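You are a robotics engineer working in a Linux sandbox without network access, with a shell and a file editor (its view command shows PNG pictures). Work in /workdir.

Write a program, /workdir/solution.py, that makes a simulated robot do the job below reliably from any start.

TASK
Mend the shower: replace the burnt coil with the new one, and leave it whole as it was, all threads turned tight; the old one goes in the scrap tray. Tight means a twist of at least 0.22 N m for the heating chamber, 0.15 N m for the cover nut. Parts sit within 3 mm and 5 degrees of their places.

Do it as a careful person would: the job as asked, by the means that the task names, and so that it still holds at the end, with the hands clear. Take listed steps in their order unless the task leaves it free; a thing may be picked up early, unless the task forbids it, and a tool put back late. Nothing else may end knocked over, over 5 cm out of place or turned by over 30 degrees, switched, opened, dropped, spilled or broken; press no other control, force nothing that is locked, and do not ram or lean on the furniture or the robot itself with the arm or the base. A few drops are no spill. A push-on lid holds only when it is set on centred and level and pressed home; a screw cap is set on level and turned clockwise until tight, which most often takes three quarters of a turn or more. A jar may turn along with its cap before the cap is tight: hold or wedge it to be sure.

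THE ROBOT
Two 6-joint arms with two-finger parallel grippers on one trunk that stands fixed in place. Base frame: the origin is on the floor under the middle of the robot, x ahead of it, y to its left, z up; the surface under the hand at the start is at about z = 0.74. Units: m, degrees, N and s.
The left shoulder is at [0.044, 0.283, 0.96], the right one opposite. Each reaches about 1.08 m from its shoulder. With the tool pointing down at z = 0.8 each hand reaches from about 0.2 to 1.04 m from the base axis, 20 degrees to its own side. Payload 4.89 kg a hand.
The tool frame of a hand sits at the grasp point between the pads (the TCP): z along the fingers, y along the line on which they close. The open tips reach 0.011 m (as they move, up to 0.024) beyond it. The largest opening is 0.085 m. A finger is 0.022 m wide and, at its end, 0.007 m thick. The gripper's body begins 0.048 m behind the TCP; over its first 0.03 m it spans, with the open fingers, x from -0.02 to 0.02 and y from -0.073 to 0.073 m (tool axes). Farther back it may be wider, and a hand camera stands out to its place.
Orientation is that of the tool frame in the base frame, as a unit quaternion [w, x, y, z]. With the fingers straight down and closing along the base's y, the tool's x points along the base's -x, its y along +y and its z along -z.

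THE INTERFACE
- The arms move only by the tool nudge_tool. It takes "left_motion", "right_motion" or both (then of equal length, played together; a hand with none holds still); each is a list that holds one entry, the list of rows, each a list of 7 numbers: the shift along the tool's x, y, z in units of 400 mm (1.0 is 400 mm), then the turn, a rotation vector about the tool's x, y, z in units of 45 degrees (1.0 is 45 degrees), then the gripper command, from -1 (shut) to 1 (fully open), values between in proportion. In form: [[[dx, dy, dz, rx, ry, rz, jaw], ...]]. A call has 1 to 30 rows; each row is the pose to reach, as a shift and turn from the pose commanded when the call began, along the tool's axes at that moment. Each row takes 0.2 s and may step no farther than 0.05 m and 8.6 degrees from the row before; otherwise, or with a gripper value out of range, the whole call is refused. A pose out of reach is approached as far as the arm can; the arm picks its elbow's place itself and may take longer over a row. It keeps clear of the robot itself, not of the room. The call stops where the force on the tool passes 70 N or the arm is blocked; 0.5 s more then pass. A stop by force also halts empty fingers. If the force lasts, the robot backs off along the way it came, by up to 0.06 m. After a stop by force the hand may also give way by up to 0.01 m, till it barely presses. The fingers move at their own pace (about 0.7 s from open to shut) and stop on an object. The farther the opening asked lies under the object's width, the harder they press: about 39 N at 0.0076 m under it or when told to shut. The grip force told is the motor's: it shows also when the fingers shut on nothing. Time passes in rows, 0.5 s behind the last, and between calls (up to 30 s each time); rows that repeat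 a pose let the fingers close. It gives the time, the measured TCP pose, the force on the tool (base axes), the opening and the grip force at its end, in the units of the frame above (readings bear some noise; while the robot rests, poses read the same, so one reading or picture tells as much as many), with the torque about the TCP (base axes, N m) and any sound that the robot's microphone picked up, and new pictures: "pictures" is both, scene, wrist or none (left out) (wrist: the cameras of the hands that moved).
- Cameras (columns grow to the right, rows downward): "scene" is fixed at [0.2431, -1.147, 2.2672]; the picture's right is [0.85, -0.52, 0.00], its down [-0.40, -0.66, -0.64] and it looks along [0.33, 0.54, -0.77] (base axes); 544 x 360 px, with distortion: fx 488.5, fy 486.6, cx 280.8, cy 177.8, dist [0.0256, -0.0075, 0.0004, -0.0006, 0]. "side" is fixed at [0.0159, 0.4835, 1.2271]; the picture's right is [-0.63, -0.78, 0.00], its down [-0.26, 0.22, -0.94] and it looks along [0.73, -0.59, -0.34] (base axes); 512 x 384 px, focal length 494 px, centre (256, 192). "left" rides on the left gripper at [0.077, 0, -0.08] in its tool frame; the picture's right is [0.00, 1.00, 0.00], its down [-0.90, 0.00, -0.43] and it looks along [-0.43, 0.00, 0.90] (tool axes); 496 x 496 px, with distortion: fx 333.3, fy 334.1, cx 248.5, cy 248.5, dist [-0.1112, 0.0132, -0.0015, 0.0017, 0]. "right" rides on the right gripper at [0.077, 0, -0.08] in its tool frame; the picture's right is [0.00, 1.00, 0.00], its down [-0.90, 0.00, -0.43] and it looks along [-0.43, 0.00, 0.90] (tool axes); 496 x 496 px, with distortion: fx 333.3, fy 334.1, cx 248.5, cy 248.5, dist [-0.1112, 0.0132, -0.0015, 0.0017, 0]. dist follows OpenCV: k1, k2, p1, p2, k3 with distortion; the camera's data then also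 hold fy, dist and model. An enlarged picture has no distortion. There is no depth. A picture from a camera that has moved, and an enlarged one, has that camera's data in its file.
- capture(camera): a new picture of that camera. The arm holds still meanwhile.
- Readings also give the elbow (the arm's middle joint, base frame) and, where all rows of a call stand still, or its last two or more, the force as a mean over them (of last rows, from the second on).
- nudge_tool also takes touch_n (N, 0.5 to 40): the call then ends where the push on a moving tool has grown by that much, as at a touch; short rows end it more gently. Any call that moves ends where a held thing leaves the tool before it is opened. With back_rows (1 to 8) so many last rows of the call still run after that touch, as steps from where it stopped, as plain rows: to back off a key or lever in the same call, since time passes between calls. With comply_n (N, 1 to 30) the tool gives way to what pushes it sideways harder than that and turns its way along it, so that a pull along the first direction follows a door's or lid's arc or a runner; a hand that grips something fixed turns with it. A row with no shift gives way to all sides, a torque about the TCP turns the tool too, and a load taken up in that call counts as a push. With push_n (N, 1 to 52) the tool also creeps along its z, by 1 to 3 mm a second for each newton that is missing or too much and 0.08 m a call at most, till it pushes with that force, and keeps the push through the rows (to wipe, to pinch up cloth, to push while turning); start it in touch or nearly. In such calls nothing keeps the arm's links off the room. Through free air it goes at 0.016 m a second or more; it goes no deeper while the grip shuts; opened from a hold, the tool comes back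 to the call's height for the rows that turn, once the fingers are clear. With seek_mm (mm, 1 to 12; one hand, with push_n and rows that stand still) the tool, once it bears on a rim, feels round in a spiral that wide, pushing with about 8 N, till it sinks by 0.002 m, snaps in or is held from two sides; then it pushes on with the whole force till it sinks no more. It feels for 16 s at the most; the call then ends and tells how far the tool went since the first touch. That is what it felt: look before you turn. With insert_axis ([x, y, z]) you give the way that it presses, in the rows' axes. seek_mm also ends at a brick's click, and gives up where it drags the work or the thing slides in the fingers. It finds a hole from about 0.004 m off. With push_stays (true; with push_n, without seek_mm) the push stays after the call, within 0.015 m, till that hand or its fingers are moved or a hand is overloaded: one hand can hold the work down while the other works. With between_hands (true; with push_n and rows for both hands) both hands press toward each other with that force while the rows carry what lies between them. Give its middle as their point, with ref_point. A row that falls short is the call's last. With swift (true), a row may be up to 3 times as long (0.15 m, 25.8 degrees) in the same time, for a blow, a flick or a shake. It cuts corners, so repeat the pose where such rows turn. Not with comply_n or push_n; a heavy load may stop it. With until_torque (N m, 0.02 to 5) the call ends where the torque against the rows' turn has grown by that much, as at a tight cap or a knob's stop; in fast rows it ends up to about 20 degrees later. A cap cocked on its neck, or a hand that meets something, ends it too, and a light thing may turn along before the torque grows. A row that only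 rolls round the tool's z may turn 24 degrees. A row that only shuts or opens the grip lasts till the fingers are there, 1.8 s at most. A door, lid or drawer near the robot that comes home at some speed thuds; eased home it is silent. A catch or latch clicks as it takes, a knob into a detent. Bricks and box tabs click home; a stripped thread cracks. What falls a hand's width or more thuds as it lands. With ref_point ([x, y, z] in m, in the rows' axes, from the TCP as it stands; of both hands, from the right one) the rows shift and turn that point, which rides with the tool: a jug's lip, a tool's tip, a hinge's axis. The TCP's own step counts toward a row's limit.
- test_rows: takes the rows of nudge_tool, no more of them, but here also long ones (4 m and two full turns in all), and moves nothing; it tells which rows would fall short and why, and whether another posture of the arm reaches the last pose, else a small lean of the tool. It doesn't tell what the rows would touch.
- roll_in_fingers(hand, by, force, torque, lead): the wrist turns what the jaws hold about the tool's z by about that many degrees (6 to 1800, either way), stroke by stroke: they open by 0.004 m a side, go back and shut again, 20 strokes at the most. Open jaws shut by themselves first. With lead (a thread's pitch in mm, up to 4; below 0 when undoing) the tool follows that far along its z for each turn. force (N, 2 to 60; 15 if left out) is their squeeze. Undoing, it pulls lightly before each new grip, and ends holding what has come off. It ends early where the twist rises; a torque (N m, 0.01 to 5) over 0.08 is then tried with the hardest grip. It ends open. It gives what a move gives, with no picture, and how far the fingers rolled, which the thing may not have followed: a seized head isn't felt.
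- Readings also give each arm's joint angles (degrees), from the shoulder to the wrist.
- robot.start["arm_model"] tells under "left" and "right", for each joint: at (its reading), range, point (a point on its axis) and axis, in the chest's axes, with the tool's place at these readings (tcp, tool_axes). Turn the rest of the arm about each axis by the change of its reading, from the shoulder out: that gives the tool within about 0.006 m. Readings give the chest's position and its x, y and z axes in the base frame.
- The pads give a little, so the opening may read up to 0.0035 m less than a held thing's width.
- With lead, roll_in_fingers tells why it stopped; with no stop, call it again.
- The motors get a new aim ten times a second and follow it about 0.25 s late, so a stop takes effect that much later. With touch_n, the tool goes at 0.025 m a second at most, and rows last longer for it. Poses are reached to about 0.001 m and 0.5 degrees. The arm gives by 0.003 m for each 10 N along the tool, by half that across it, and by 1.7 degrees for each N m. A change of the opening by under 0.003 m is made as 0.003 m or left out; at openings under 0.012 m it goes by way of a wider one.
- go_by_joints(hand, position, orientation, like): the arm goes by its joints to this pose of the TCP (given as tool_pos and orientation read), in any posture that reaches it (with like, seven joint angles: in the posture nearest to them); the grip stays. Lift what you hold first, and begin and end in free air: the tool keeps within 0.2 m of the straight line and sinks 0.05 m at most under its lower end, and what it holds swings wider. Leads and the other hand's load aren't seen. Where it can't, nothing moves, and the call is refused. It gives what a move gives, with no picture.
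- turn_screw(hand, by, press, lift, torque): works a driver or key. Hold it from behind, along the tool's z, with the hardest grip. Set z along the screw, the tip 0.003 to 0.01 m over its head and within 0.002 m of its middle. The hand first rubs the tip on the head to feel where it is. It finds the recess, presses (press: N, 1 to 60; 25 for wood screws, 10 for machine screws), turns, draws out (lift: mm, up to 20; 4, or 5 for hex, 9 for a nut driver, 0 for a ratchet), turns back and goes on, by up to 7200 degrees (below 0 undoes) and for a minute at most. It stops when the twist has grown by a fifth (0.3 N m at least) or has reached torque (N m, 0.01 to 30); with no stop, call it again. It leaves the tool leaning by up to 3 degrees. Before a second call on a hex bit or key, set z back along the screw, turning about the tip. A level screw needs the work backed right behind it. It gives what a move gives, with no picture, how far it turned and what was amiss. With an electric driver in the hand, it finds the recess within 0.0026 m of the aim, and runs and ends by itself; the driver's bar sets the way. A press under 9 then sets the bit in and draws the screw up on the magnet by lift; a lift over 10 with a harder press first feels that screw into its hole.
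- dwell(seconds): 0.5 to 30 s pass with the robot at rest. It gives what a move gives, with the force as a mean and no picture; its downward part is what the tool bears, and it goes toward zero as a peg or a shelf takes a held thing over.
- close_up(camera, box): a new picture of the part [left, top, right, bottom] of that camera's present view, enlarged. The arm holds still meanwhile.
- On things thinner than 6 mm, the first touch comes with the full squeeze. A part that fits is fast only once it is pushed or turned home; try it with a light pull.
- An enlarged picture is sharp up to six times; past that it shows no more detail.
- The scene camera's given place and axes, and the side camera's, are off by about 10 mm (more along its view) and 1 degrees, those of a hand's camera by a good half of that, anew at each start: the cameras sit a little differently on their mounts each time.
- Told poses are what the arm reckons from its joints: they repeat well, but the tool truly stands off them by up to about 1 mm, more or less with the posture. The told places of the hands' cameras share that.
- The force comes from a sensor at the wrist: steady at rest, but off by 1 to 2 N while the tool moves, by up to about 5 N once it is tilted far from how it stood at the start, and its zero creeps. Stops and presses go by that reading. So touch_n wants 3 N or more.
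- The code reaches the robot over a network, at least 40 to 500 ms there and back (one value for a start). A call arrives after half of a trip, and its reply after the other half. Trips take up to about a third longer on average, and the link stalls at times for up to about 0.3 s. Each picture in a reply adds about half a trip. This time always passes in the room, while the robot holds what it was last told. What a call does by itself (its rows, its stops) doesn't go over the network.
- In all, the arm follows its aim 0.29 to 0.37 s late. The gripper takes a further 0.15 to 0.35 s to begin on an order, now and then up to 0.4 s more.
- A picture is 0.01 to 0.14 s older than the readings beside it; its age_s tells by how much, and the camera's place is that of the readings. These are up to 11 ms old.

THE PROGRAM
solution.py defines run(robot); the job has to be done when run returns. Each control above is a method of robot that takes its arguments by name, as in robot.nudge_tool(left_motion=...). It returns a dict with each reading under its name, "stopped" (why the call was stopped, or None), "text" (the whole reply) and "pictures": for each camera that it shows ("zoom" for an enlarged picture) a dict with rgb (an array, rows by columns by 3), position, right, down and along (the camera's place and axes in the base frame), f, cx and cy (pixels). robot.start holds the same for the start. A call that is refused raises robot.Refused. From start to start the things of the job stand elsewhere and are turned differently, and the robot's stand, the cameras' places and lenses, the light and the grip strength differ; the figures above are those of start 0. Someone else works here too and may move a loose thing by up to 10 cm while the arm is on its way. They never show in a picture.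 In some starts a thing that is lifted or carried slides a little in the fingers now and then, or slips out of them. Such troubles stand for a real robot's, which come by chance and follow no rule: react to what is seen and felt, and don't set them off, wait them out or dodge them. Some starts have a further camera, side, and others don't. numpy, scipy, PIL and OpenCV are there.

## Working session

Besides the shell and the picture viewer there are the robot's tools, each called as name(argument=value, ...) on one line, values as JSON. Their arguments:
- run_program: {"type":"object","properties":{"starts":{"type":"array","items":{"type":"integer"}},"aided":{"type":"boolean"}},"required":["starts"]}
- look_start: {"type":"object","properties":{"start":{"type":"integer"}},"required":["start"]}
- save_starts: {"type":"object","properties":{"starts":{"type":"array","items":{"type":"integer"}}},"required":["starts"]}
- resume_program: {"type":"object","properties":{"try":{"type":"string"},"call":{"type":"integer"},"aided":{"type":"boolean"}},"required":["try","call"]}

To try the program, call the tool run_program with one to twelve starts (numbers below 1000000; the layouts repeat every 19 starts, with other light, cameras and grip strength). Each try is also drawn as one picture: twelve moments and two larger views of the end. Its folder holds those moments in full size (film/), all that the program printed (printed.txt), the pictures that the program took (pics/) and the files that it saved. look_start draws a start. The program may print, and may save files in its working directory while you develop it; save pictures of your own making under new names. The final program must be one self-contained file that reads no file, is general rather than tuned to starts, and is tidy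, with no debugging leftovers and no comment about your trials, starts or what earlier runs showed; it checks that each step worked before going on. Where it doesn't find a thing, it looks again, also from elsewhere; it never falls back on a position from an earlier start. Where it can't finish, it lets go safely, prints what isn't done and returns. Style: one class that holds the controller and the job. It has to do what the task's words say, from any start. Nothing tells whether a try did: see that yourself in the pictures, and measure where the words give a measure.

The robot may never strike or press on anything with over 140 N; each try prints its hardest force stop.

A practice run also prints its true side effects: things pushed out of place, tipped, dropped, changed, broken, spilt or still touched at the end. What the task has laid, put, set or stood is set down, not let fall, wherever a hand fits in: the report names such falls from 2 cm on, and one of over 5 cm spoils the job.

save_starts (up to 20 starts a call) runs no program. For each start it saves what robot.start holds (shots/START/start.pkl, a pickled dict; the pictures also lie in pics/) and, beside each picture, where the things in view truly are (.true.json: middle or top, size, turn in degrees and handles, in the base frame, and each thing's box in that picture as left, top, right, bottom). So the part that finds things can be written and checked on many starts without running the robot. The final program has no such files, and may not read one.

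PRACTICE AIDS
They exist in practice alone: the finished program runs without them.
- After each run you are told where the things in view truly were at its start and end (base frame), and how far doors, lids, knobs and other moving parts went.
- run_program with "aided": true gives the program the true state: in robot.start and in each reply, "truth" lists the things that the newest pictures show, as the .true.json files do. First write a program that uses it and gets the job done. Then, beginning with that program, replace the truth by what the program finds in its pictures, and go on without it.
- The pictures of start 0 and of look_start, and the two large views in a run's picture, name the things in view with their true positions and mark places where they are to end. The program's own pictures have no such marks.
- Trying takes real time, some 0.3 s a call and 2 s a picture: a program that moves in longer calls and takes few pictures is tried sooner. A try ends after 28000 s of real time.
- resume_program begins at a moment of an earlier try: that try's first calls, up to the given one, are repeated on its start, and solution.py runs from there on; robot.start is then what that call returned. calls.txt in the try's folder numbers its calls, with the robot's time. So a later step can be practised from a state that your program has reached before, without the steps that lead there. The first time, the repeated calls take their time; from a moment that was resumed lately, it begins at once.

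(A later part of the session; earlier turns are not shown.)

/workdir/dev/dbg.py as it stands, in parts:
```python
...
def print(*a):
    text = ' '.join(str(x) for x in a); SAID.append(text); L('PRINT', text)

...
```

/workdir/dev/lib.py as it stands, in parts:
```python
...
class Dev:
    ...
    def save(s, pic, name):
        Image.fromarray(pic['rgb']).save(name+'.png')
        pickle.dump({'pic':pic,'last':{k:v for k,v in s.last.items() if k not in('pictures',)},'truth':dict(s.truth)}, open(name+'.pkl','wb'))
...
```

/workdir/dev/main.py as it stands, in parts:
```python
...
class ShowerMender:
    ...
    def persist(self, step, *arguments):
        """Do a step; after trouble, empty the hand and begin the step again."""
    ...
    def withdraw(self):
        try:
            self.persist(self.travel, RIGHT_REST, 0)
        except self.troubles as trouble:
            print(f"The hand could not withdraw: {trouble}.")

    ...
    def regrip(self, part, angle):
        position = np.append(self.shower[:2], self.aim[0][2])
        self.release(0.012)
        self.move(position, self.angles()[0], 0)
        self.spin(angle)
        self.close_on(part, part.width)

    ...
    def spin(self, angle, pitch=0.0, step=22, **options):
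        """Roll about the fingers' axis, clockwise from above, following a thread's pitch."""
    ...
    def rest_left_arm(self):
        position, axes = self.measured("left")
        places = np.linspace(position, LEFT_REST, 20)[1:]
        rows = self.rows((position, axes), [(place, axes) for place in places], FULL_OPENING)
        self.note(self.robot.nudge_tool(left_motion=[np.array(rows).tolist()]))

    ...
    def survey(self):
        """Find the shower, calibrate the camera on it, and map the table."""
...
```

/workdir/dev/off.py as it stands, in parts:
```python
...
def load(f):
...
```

View /workdir/runs/030_start1000/film.png

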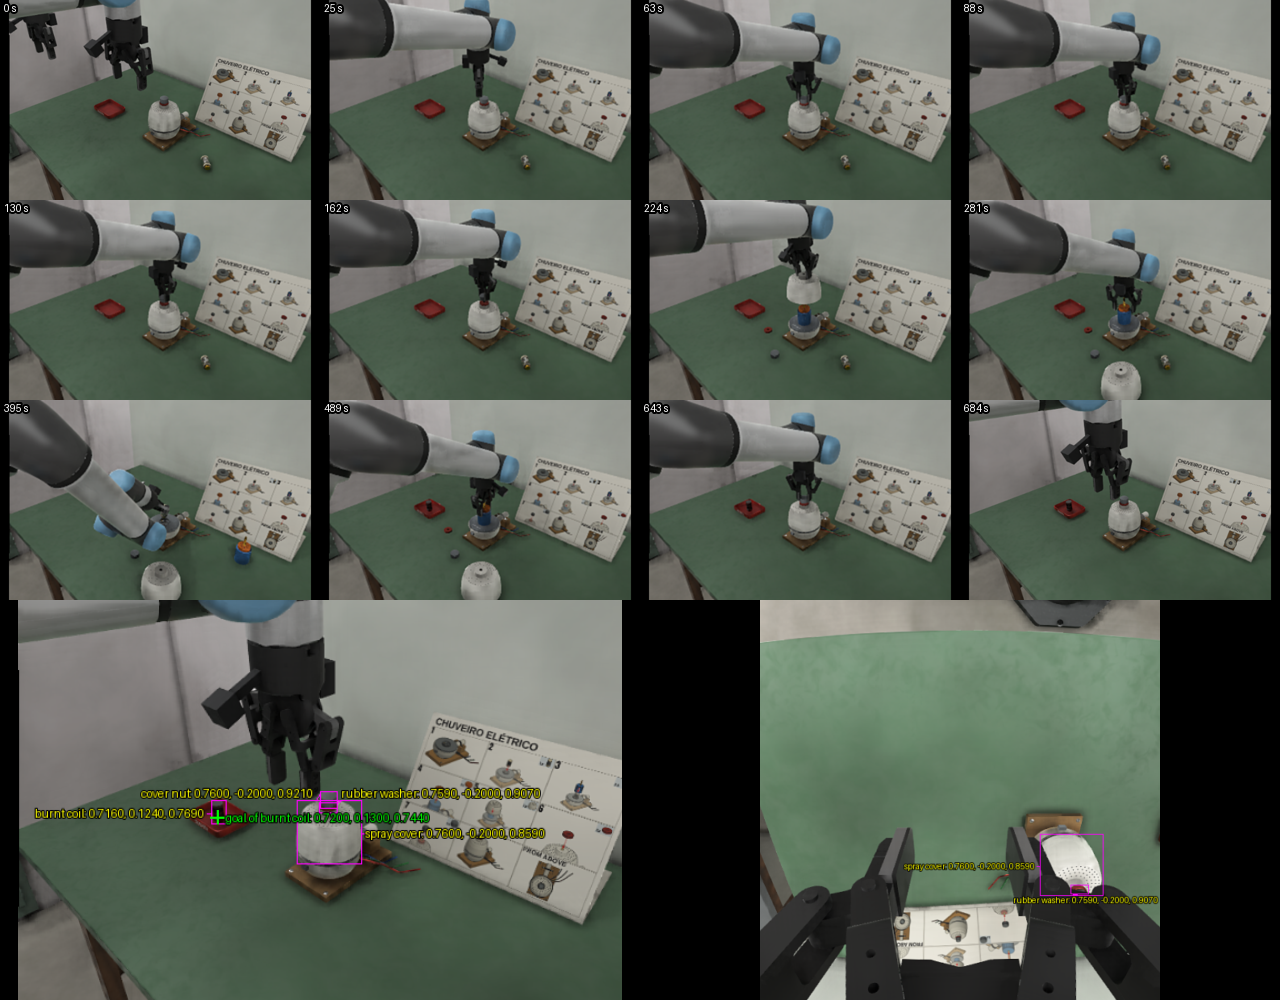

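```bash
cd /workdir; ls runs/030_start1000 runs/030_start1000/pics | head -20; cat runs/030_start1000/printed.txt; tail -5 runs/030_start1000/calls.txt
```

```text
runs/030_start1000:
calls.txt
film
film.png
pics
printed.txt
solution.py

runs/030_start1000/pics:
000_left.json
000_left.png
000_right.json
000_right.png
000_scene.json
000_scene.png
000_side.json
000_side.png
004_right.json
004_right.png
006_right.json
Trying again: the heating chamber slipped out of the fingers.
The shower is mended.
316 675.8 s nudge_tool
317 677.0 s nudge_tool
318 678.6 s nudge_tool
319 682.6 s nudge_tool
320 683.8 s go_by_joints
```

```bash
cd /workdir; cp solution.py dev/final_v1.py; cat > dev/x5.py <<'E'

class Probe(ShowerMender):
    def unscrew(self, part):
        out = []
        for k in range(24):
            self.spin(-3, part.pitch); out.append(self.state['right_ft_torque'][2])
        print(part.name, 'undo torque per 3 deg:', out)
        self.regrip(part, 72)
        super().unscrew(part)

def run(robot):
    robot.start['pictures'] = robot.capture(camera='right')['pictures']
    m = Probe(robot); m.rest_left_arm(); m.survey()
    for part in m.casing: m.persist(m.take_off, part)
    m.withdraw()
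E
cat dev/main.py dev/x5.py > solution.py; tail -1 runs/030_start1008/calls.txt
```

```text
310 580.5 s go_by_joints
```

resume_program(try="030_start1000", call=320, aided=true)

```text
start 1000: the program ran to its end; ended at 1063 s after 199 calls; force stops 0; side effects: none; picture: runs/031_start1000/film.png
truly, at the start (base frame, m): spray cover middle [0.76, -0.2, 0.859], turned -90.0 degrees; rubber washer middle [0.76, -0.2, 0.907], turned -90.0 degrees; new coil middle [0.744, -0.423, 0.753], turned -131.0 degrees; cover nut middle [0.76, -0.2, 0.921], turned -90.0 degrees; shower scrap top [0.72, 0.13, 0.744], turned -90.0 degrees
truly, at the end (base frame, m): scale sieve middle [0.76, -0.039, 0.804], turned -30.0 degrees; spray cover middle [0.795, -0.432, 0.784], turned -112.0 degrees; rubber washer middle [0.679, -0.339, 0.744], turned -101.0 degrees; new coil middle [0.76, -0.2, 0.834], turned -164.0 degrees; heating chamber middle [0.76, -0.039, 0.794], turned -33.0 degrees; cover nut middle [0.601, -0.2, 0.75], turned -26.0 degrees; burnt coil middle [0.716, 0.124, 0.769], turned -67.0 degrees; shower scrap top [0.72, 0.13, 0.744], turned -90.0 degrees
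cover nut undo torque per 3 deg: [-0.25, -0.22, -0.17, -0.14, -0.11, -0.09, -0.06, -0.05, -0.04, -0.03, -0.04, -0.02, -0.03, -0.03, -0.01, -0.02, -0.02, -0.03, -0.01, -0.02, -0.01, -0.03, -0.02, -0.01]
Trying again: the spray cover slipped out of the fingers.
heating chamber undo torque per 3 deg: [-0.4, -0.4, -0.37, -0.32, -0.27, -0.23, -0.18, -0.14, -0.09, -0.05, -0.05, -0.05, -0.05, -0.04, -0.05, -0.06, -0.06, -0.06, -0.06, -0.05, -0.06, -0.05, -0.06, -0.06]
```

resume_program(try="030_start1000", call=1, aided=true)

```text
start 1000: the program ran to its end; ended at 388 s after 201 calls; force stops 0; side effects: none; picture: runs/032_start1000/film.png
truly, at the start (base frame, m): spray cover middle [0.76, -0.2, 0.859], turned -90.0 degrees; rubber washer middle [0.76, -0.2, 0.907], turned -90.0 degrees; new coil middle [0.744, -0.423, 0.753], turned -131.0 degrees; cover nut middle [0.76, -0.2, 0.921], turned -90.0 degrees; shower scrap top [0.72, 0.13, 0.744], turned -90.0 degrees
truly, at the end (base frame, m): scale sieve middle [0.861, -0.48, 0.804], turned 41.0 degrees; spray cover middle [0.561, -0.38, 0.784], turned -108.0 degrees; rubber washer middle [0.68, -0.06, 0.744], turned -77.0 degrees; new coil middle [0.744, -0.423, 0.753], turned -131.0 degrees; heating chamber middle [0.861, -0.48, 0.794], turned 41.0 degrees; cover nut middle [0.6, -0.199, 0.75], turned -97.0 degrees; burnt coil middle [0.76, -0.2, 0.834], turned -90.0 degrees; shower scrap top [0.72, 0.13, 0.744], turned -90.0 degrees
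cover nut undo torque per 3 deg: [-0.14, -0.12, -0.09, -0.07, -0.07, -0.04, -0.04, -0.04, -0.04, -0.04, -0.02, -0.03, -0.02, -0.02, -0.01, -0.01, -0.02, -0.01, 0.0, -0.02, -0.02, -0.02, -0.02, -0.02]
heating chamber undo torque per 3 deg: [-0.39, -0.38, -0.35, -0.3, -0.25, -0.21, -0.16, -0.12, -0.06, -0.04, -0.04, -0.04, -0.04, -0.04, -0.04, -0.05, -0.04, -0.04, -0.03, -0.03, -0.05, -0.04, -0.04, -0.04]
```

```bash
cd /workdir; cp dev/final_v1.py solution.py; cmp solution.py dev/main.py && cmp solution.py runs/030_start1000/solution.py && echo "final restored"; tail -4 solution.py
```

```text
final restored


def run(robot):
    ShowerMender(robot).run()
```

run_program(starts=[1012,1013,1014,1015,1016,1017,1018,52007,310450,640123,777777,904321])

```text
start 1012: the program ran to its end; ended at 630 s after 315 calls; force stops 0; side effects: none; picture: runs/033_start1012/film.png
truly, at the start (base frame, m): spray cover middle [0.86, -0.1, 0.859], turned -90.0 degrees; rubber washer middle [0.86, -0.1, 0.907], turned -90.0 degrees; new coil middle [0.876, -0.263, 0.753], turned 96.0 degrees; cover nut middle [0.86, -0.1, 0.921], turned -90.0 degrees; shower scrap top [0.82, 0.23, 0.744], turned -90.0 degrees
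truly, at the end (base frame, m): spray cover middle [0.861, -0.1, 0.859], turned -90.0 degrees; rubber washer middle [0.859, -0.1, 0.907], turned -91.0 degrees; new coil middle [0.86, -0.1, 0.834], turned -158.0 degrees; heating chamber middle [0.86, -0.1, 0.869], turned 138.0 degrees; cover nut middle [0.86, -0.1, 0.921], turned -31.0 degrees; burnt coil middle [0.819, 0.228, 0.769], turned -70.0 degrees; shower scrap top [0.82, 0.23, 0.744], turned -90.0 degrees
The shower is mended.

start 1013: the program ran to its end; ended at 647 s after 297 calls; force stops 0; side effects: none; picture: runs/033_start1013/film.png
truly, at the start (base frame, m): spray cover middle [0.76, -0.1, 0.859], turned -90.0 degrees; rubber washer middle [0.76, -0.1, 0.907], turned -90.0 degrees; new coil middle [0.58, -0.415, 0.753], turned 63.0 degrees; cover nut middle [0.76, -0.1, 0.921], turned -90.0 degrees; shower scrap top [0.72, 0.23, 0.744], turned -90.0 degrees; scrap tray middle [0.72, 0.23, 0.751], turned -90.0 degrees
truly, at the end (base frame, m): spray cover middle [0.76, -0.1, 0.859], turned -90.0 degrees; rubber washer middle [0.759, -0.1, 0.907], turned -90.0 degrees; new coil middle [0.76, -0.1, 0.834], turned -167.0 degrees; heating chamber middle [0.76, -0.1, 0.869], turned 148.0 degrees; cover nut middle [0.76, -0.1, 0.921], turned -23.0 degrees; burnt coil middle [0.716, 0.228, 0.769], turned -68.0 degrees; shower scrap top [0.72, 0.23, 0.744], turned -90.0 degrees
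The shower is mended.

start 1014: the program ran to its end; ended at 709 s after 309 calls; force stops 0; side effects: none; picture: runs/033_start1014/film.png
truly, at the start (base frame, m): spray cover middle [0.81, -0.25, 0.859], turned -90.0 degrees; rubber washer middle [0.81, -0.25, 0.907], turned -90.0 degrees; new coil middle [0.702, -0.303, 0.753], turned 82.0 degrees; cover nut middle [0.81, -0.25, 0.921], turned -90.0 degrees; shower scrap top [0.77, 0.08, 0.744], turned -90.0 degrees
truly, at the end (base frame, m): spray cover middle [0.81, -0.25, 0.859], turned -90.0 degrees; rubber washer middle [0.81, -0.251, 0.907], turned -90.0 degrees; new coil middle [0.81, -0.25, 0.834], turned -168.0 degrees; heating chamber middle [0.81, -0.25, 0.869], turned 149.0 degrees; cover nut middle [0.81, -0.25, 0.921], turned -19.0 degrees; burnt coil middle [0.766, 0.077, 0.769], turned -67.0 degrees; shower scrap top [0.77, 0.08, 0.744], turned -90.0 degrees
The shower is mended.

start 1015: the program ran to its end; ended at 582 s after 309 calls; force stops 0; side effects: none; picture: runs/033_start1015/film.png
truly, at the start (base frame, m): spray cover middle [0.76, -0.2, 0.859], turned -90.0 degrees; rubber washer middle [0.76, -0.2, 0.907], turned -90.0 degrees; new coil middle [0.631, -0.482, 0.753], turned -8.0 degrees; cover nut middle [0.76, -0.2, 0.921], turned -90.0 degrees; shower scrap top [0.72, 0.13, 0.744], turned -90.0 degrees; scrap tray middle [0.72, 0.13, 0.751], turned -90.0 degrees
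truly, at the end (base frame, m): spray cover middle [0.76, -0.2, 0.859], turned -90.0 degrees; rubber washer middle [0.759, -0.2, 0.907], turned -90.0 degrees; new coil middle [0.76, -0.2, 0.834], turned -163.0 degrees; heating chamber middle [0.76, -0.2, 0.869], turned 149.0 degrees; cover nut middle [0.76, -0.2, 0.921], turned -18.0 degrees; shower scrap top [0.72, 0.13, 0.744], turned -90.0 degrees
The shower is mended.

start 1016: the program ran to its end; ended at 576 s after 316 calls; force stops 0; side effects: none; picture: runs/033_start1016/film.png
truly, at the start (base frame, m): spray cover middle [0.81, -0.2, 0.859], turned -90.0 degrees; rubber washer middle [0.81, -0.2, 0.907], turned -90.0 degrees; new coil middle [0.832, -0.395, 0.753], turned 128.0 degrees; cover nut middle [0.81, -0.2, 0.921], turned -90.0 degrees; shower scrap top [0.77, 0.13, 0.744], turned -90.0 degrees
truly, at the end (base frame, m): spray cover middle [0.811, -0.2, 0.859], turned -93.0 degrees; rubber washer middle [0.81, -0.2, 0.907], turned -90.0 degrees; new coil middle [0.81, -0.2, 0.834], turned 174.0 degrees; heating chamber middle [0.81, -0.2, 0.869], turned 152.0 degrees; cover nut middle [0.81, -0.2, 0.921], turned -14.0 degrees; burnt coil middle [0.765, 0.124, 0.769], turned -67.0 degrees; shower scrap top [0.77, 0.13, 0.744], turned -90.0 degrees
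Trying again: the cover nut slipped out of the fingers.
The shower is mended.

start 1017: the program ran to its end; ended at 675 s after 310 calls; force stops 0; side effects: none; picture: runs/033_start1017/film.png
truly, at the start (base frame, m): spray cover middle [0.86, -0.2, 0.859], turned -90.0 degrees; rubber washer middle [0.86, -0.2, 0.907], turned -90.0 degrees; new coil middle [0.879, -0.359, 0.753], turned -3.0 degrees; cover nut middle [0.86, -0.2, 0.921], turned -90.0 degrees; shower scrap top [0.82, 0.13, 0.744], turned -90.0 degrees
truly, at the end (base frame, m): spray cover middle [0.86, -0.2, 0.859], turned -88.0 degrees; rubber washer middle [0.859, -0.2, 0.907], turned -88.0 degrees; new coil middle [0.86, -0.2, 0.834], turned -164.0 degrees; heating chamber middle [0.86, -0.2, 0.869], turned 150.0 degrees; cover nut middle [0.86, -0.2, 0.921], turned -18.0 degrees; burnt coil middle [0.817, 0.125, 0.769], turned -72.0 degrees; shower scrap top [0.82, 0.13, 0.744], turned -90.0 degrees
The shower is mended.

start 1018: the program ran to its end; ended at 699 s after 299 calls; force stops 0; side effects: none; picture: runs/033_start1018/film.png
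truly, at the start (base frame, m): spray cover middle [0.81, -0.1, 0.859], turned -90.0 degrees; rubber washer middle [0.81, -0.1, 0.907], turned -90.0 degrees; new coil middle [0.758, -0.313, 0.753], turned 80.0 degrees; cover nut middle [0.81, -0.1, 0.921], turned -90.0 degrees; shower scrap top [0.77, 0.23, 0.744], turned -90.0 degrees
truly, at the end (base frame, m): spray cover middle [0.81, -0.1, 0.859], turned -90.0 degrees; rubber washer middle [0.809, -0.1, 0.907], turned -91.0 degrees; new coil middle [0.81, -0.1, 0.834], turned -169.0 degrees; heating chamber middle [0.81, -0.1, 0.869], turned 148.0 degrees; cover nut middle [0.81, -0.1, 0.921], turned -26.0 degrees; burnt coil middle [0.768, 0.228, 0.769], turned -69.0 degrees; shower scrap top [0.77, 0.23, 0.744], turned -90.0 degrees
The shower is mended.

start 52007: the program ran to its end; ended at 641 s after 313 calls; force stops 0; side effects: none; picture: runs/033_start52007/film.png
truly, at the start (base frame, m): spray cover middle [0.86, -0.15, 0.859], turned -90.0 degrees; rubber washer middle [0.86, -0.15, 0.907], turned -90.0 degrees; new coil middle [0.939, -0.348, 0.753], turned -30.0 degrees; cover nut middle [0.86, -0.15, 0.921], turned -90.0 degrees; shower scrap top [0.82, 0.18, 0.744], turned -90.0 degrees; scrap tray middle [0.82, 0.18, 0.751], turned -90.0 degrees
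truly, at the end (base frame, m): spray cover middle [0.86, -0.15, 0.859], turned -90.0 degrees; rubber washer middle [0.86, -0.15, 0.907], turned -91.0 degrees; new coil middle [0.86, -0.15, 0.834], turned -179.0 degrees; heating chamber middle [0.86, -0.15, 0.869], turned 140.0 degrees; cover nut middle [0.86, -0.15, 0.921], turned -26.0 degrees; burnt coil middle [0.816, 0.177, 0.769], turned -69.0 degrees; shower scrap top [0.82, 0.18, 0.744], turned -90.0 degrees
The shower is mended.

start 310450: the program ran to its end; ended at 624 s after 324 calls; force stops 0; side effects: none; picture: runs/033_start310450/film.png
truly, at the start (base frame, m): spray cover middle [0.81, -0.2, 0.859], turned -90.0 degrees; rubber washer middle [0.81, -0.2, 0.907], turned -90.0 degrees; new coil middle [0.832, -0.395, 0.753], turned 128.0 degrees; cover nut middle [0.81, -0.2, 0.921], turned -90.0 degrees; shower scrap top [0.77, 0.13, 0.744], turned -90.0 degrees
truly, at the end (base frame, m): spray cover middle [0.81, -0.2, 0.859], turned -90.0 degrees; rubber washer middle [0.81, -0.2, 0.907], turned -91.0 degrees; new coil middle [0.81, -0.2, 0.834], turned 177.0 degrees; heating chamber middle [0.81, -0.2, 0.869], turned 149.0 degrees; cover nut middle [0.81, -0.2, 0.921], turned -24.0 degrees; shower scrap top [0.77, 0.13, 0.744], turned -90.0 degrees
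Trying again: the spray cover slipped out of the fingers.
The shower is mended.

start 640123: the program ran to its end; ended at 583 s after 295 calls; force stops 0; side effects: none; picture: runs/033_start640123/film.png
truly, at the start (base frame, m): spray cover middle [0.81, -0.1, 0.859], turned -90.0 degrees; rubber washer middle [0.81, -0.1, 0.907], turned -90.0 degrees; new coil middle [0.661, -0.391, 0.753], turned -34.0 degrees; cover nut middle [0.81, -0.1, 0.921], turned -90.0 degrees; shower scrap top [0.77, 0.23, 0.744], turned -90.0 degrees
truly, at the end (base frame, m): spray cover middle [0.811, -0.1, 0.859], turned -90.0 degrees; rubber washer middle [0.81, -0.1, 0.907], turned -91.0 degrees; new coil middle [0.81, -0.1, 0.834], turned -166.0 degrees; heating chamber middle [0.81, -0.1, 0.869], turned 149.0 degrees; cover nut middle [0.81, -0.1, 0.921], turned -27.0 degrees; burnt coil middle [0.767, 0.226, 0.769], turned -70.0 degrees; shower scrap top [0.77, 0.23, 0.744], turned -90.0 degrees
The shower is mended.

start 777777: the program ran to its end; ended at 669 s after 327 calls; force stops 0; side effects: none; picture: runs/033_start777777/film.png
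truly, at the start (base frame, m): spray cover middle [0.76, -0.2, 0.859], turned -90.0 degrees; rubber washer middle [0.76, -0.2, 0.907], turned -90.0 degrees; new coil middle [0.744, -0.423, 0.753], turned -131.0 degrees; cover nut middle [0.76, -0.2, 0.921], turned -90.0 degrees; shower scrap top [0.72, 0.13, 0.744], turned -90.0 degrees; scrap tray middle [0.72, 0.13, 0.751], turned -90.0 degrees
truly, at the end (base frame, m): spray cover middle [0.76, -0.2, 0.859], turned -90.0 degrees; rubber washer middle [0.759, -0.2, 0.907], turned -95.0 degrees; new coil middle [0.76, -0.2, 0.834], turned -163.0 degrees; heating chamber middle [0.76, -0.2, 0.869], turned 148.0 degrees; cover nut middle [0.76, -0.2, 0.921], turned -21.0 degrees; burnt coil middle [0.717, 0.126, 0.769], turned -67.0 degrees; shower scrap top [0.72, 0.13, 0.744], turned -90.0 degrees
Trying again: the new coil has slid askew in the fingers.
The shower is mended.

start 904321: the program ran to its end; ended at 641 s after 311 calls; force stops 0; side effects: none; picture: runs/033_start904321/film.png
truly, at the start (base frame, m): spray cover middle [0.86, -0.1, 0.859], turned -90.0 degrees; rubber washer middle [0.86, -0.1, 0.907], turned -90.0 degrees; new coil middle [0.832, -0.392, 0.753], turned -133.0 degrees; cover nut middle [0.86, -0.1, 0.921], turned -90.0 degrees; shower scrap top [0.82, 0.23, 0.744], turned -90.0 degrees
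truly, at the end (base frame, m): spray cover middle [0.861, -0.1, 0.859], turned -90.0 degrees; rubber washer middle [0.86, -0.1, 0.907], turned -91.0 degrees; new coil middle [0.86, -0.1, 0.834], turned -158.0 degrees; heating chamber middle [0.86, -0.1, 0.869], turned 148.0 degrees; cover nut middle [0.86, -0.1, 0.921], turned -27.0 degrees; burnt coil middle [0.819, 0.23, 0.769], turned -70.0 degrees; shower scrap top [0.82, 0.23, 0.744], turned -90.0 degrees
The shower is mended.
```

```bash
cd /workdir; python - <<'E'
import glob,json,numpy as np
from PIL import Image
ims=[]
for s in (1015,310450):
    d=f'runs/033_start{s}'
    whole=[f for f in sorted(glob.glob(d+'/pics/*_right.png'))]
    print(s,[f[-13:] for f in whole[-3:]])
    ims.append(Image.open(whole[-1]).convert('RGB').resize((400,400)))
    fs=sorted(glob.glob(d+'/film/*.png'))
    print([f.split('/')[-1] for f in fs[-2:]])
    ims+= [Image.open(f).convert('RGB') for f in fs[-2:]]
S=Image.new('RGB',(1680,800))
for k,i in enumerate(ims): S.paste(i,((0,400,1040)[k%3],400*(k//3)))
S.save('dev/v.png')
d='runs/030_start1010'
zs=sorted(glob.glob(d+'/pics/*_zoom.png'))
rows=[(f,json.load(open(f[:-3]+'json'))) for f in zs]
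print([(f.split('/')[-1][:3],np.round(j['position'][:2],2).tolist()) for f,j in rows[-16:]])
E
cmp solution.py runs/033_start1015/solution.py && echo same
```

```text
1015 ['179_right.png', '189_right.png', '197_right.png']
['10_471s.png', '11_582s.png']
310450 ['187_right.png', '197_right.png', '205_right.png']
['10_527s.png', '11_624s.png']
[('208', [0.68, -0.19]), ('211', [0.74, -0.21]), ('222', [0.58, -0.44]), ('229', [0.59, -0.44]), ('232', [0.93, -0.22]), ('258', [0.78, -0.48]), ('268', [0.77, -0.48]), ('270', [0.76, -0.42]), ('276', [0.76, -0.41]), ('279', [0.77, -0.21]), ('286', [0.66, -0.1]), ('292', [0.67, -0.1]), ('295', [0.78, -0.21]), ('301', [0.69, -0.33]), ('307', [0.7, -0.33]), ('310', [0.93, -0.22])]
same
```

View /workdir/dev/v.png

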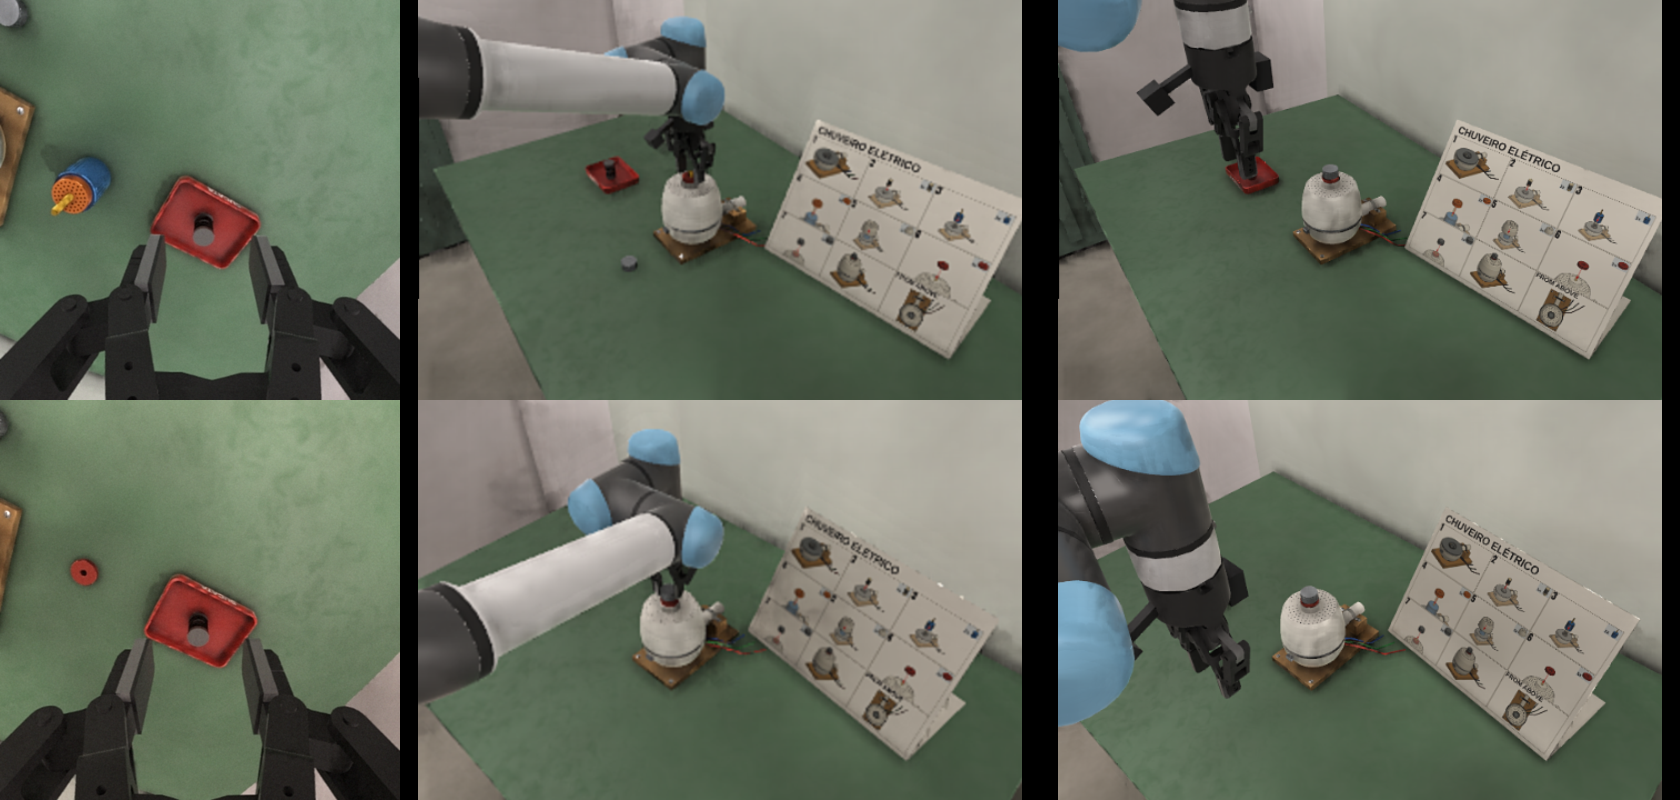

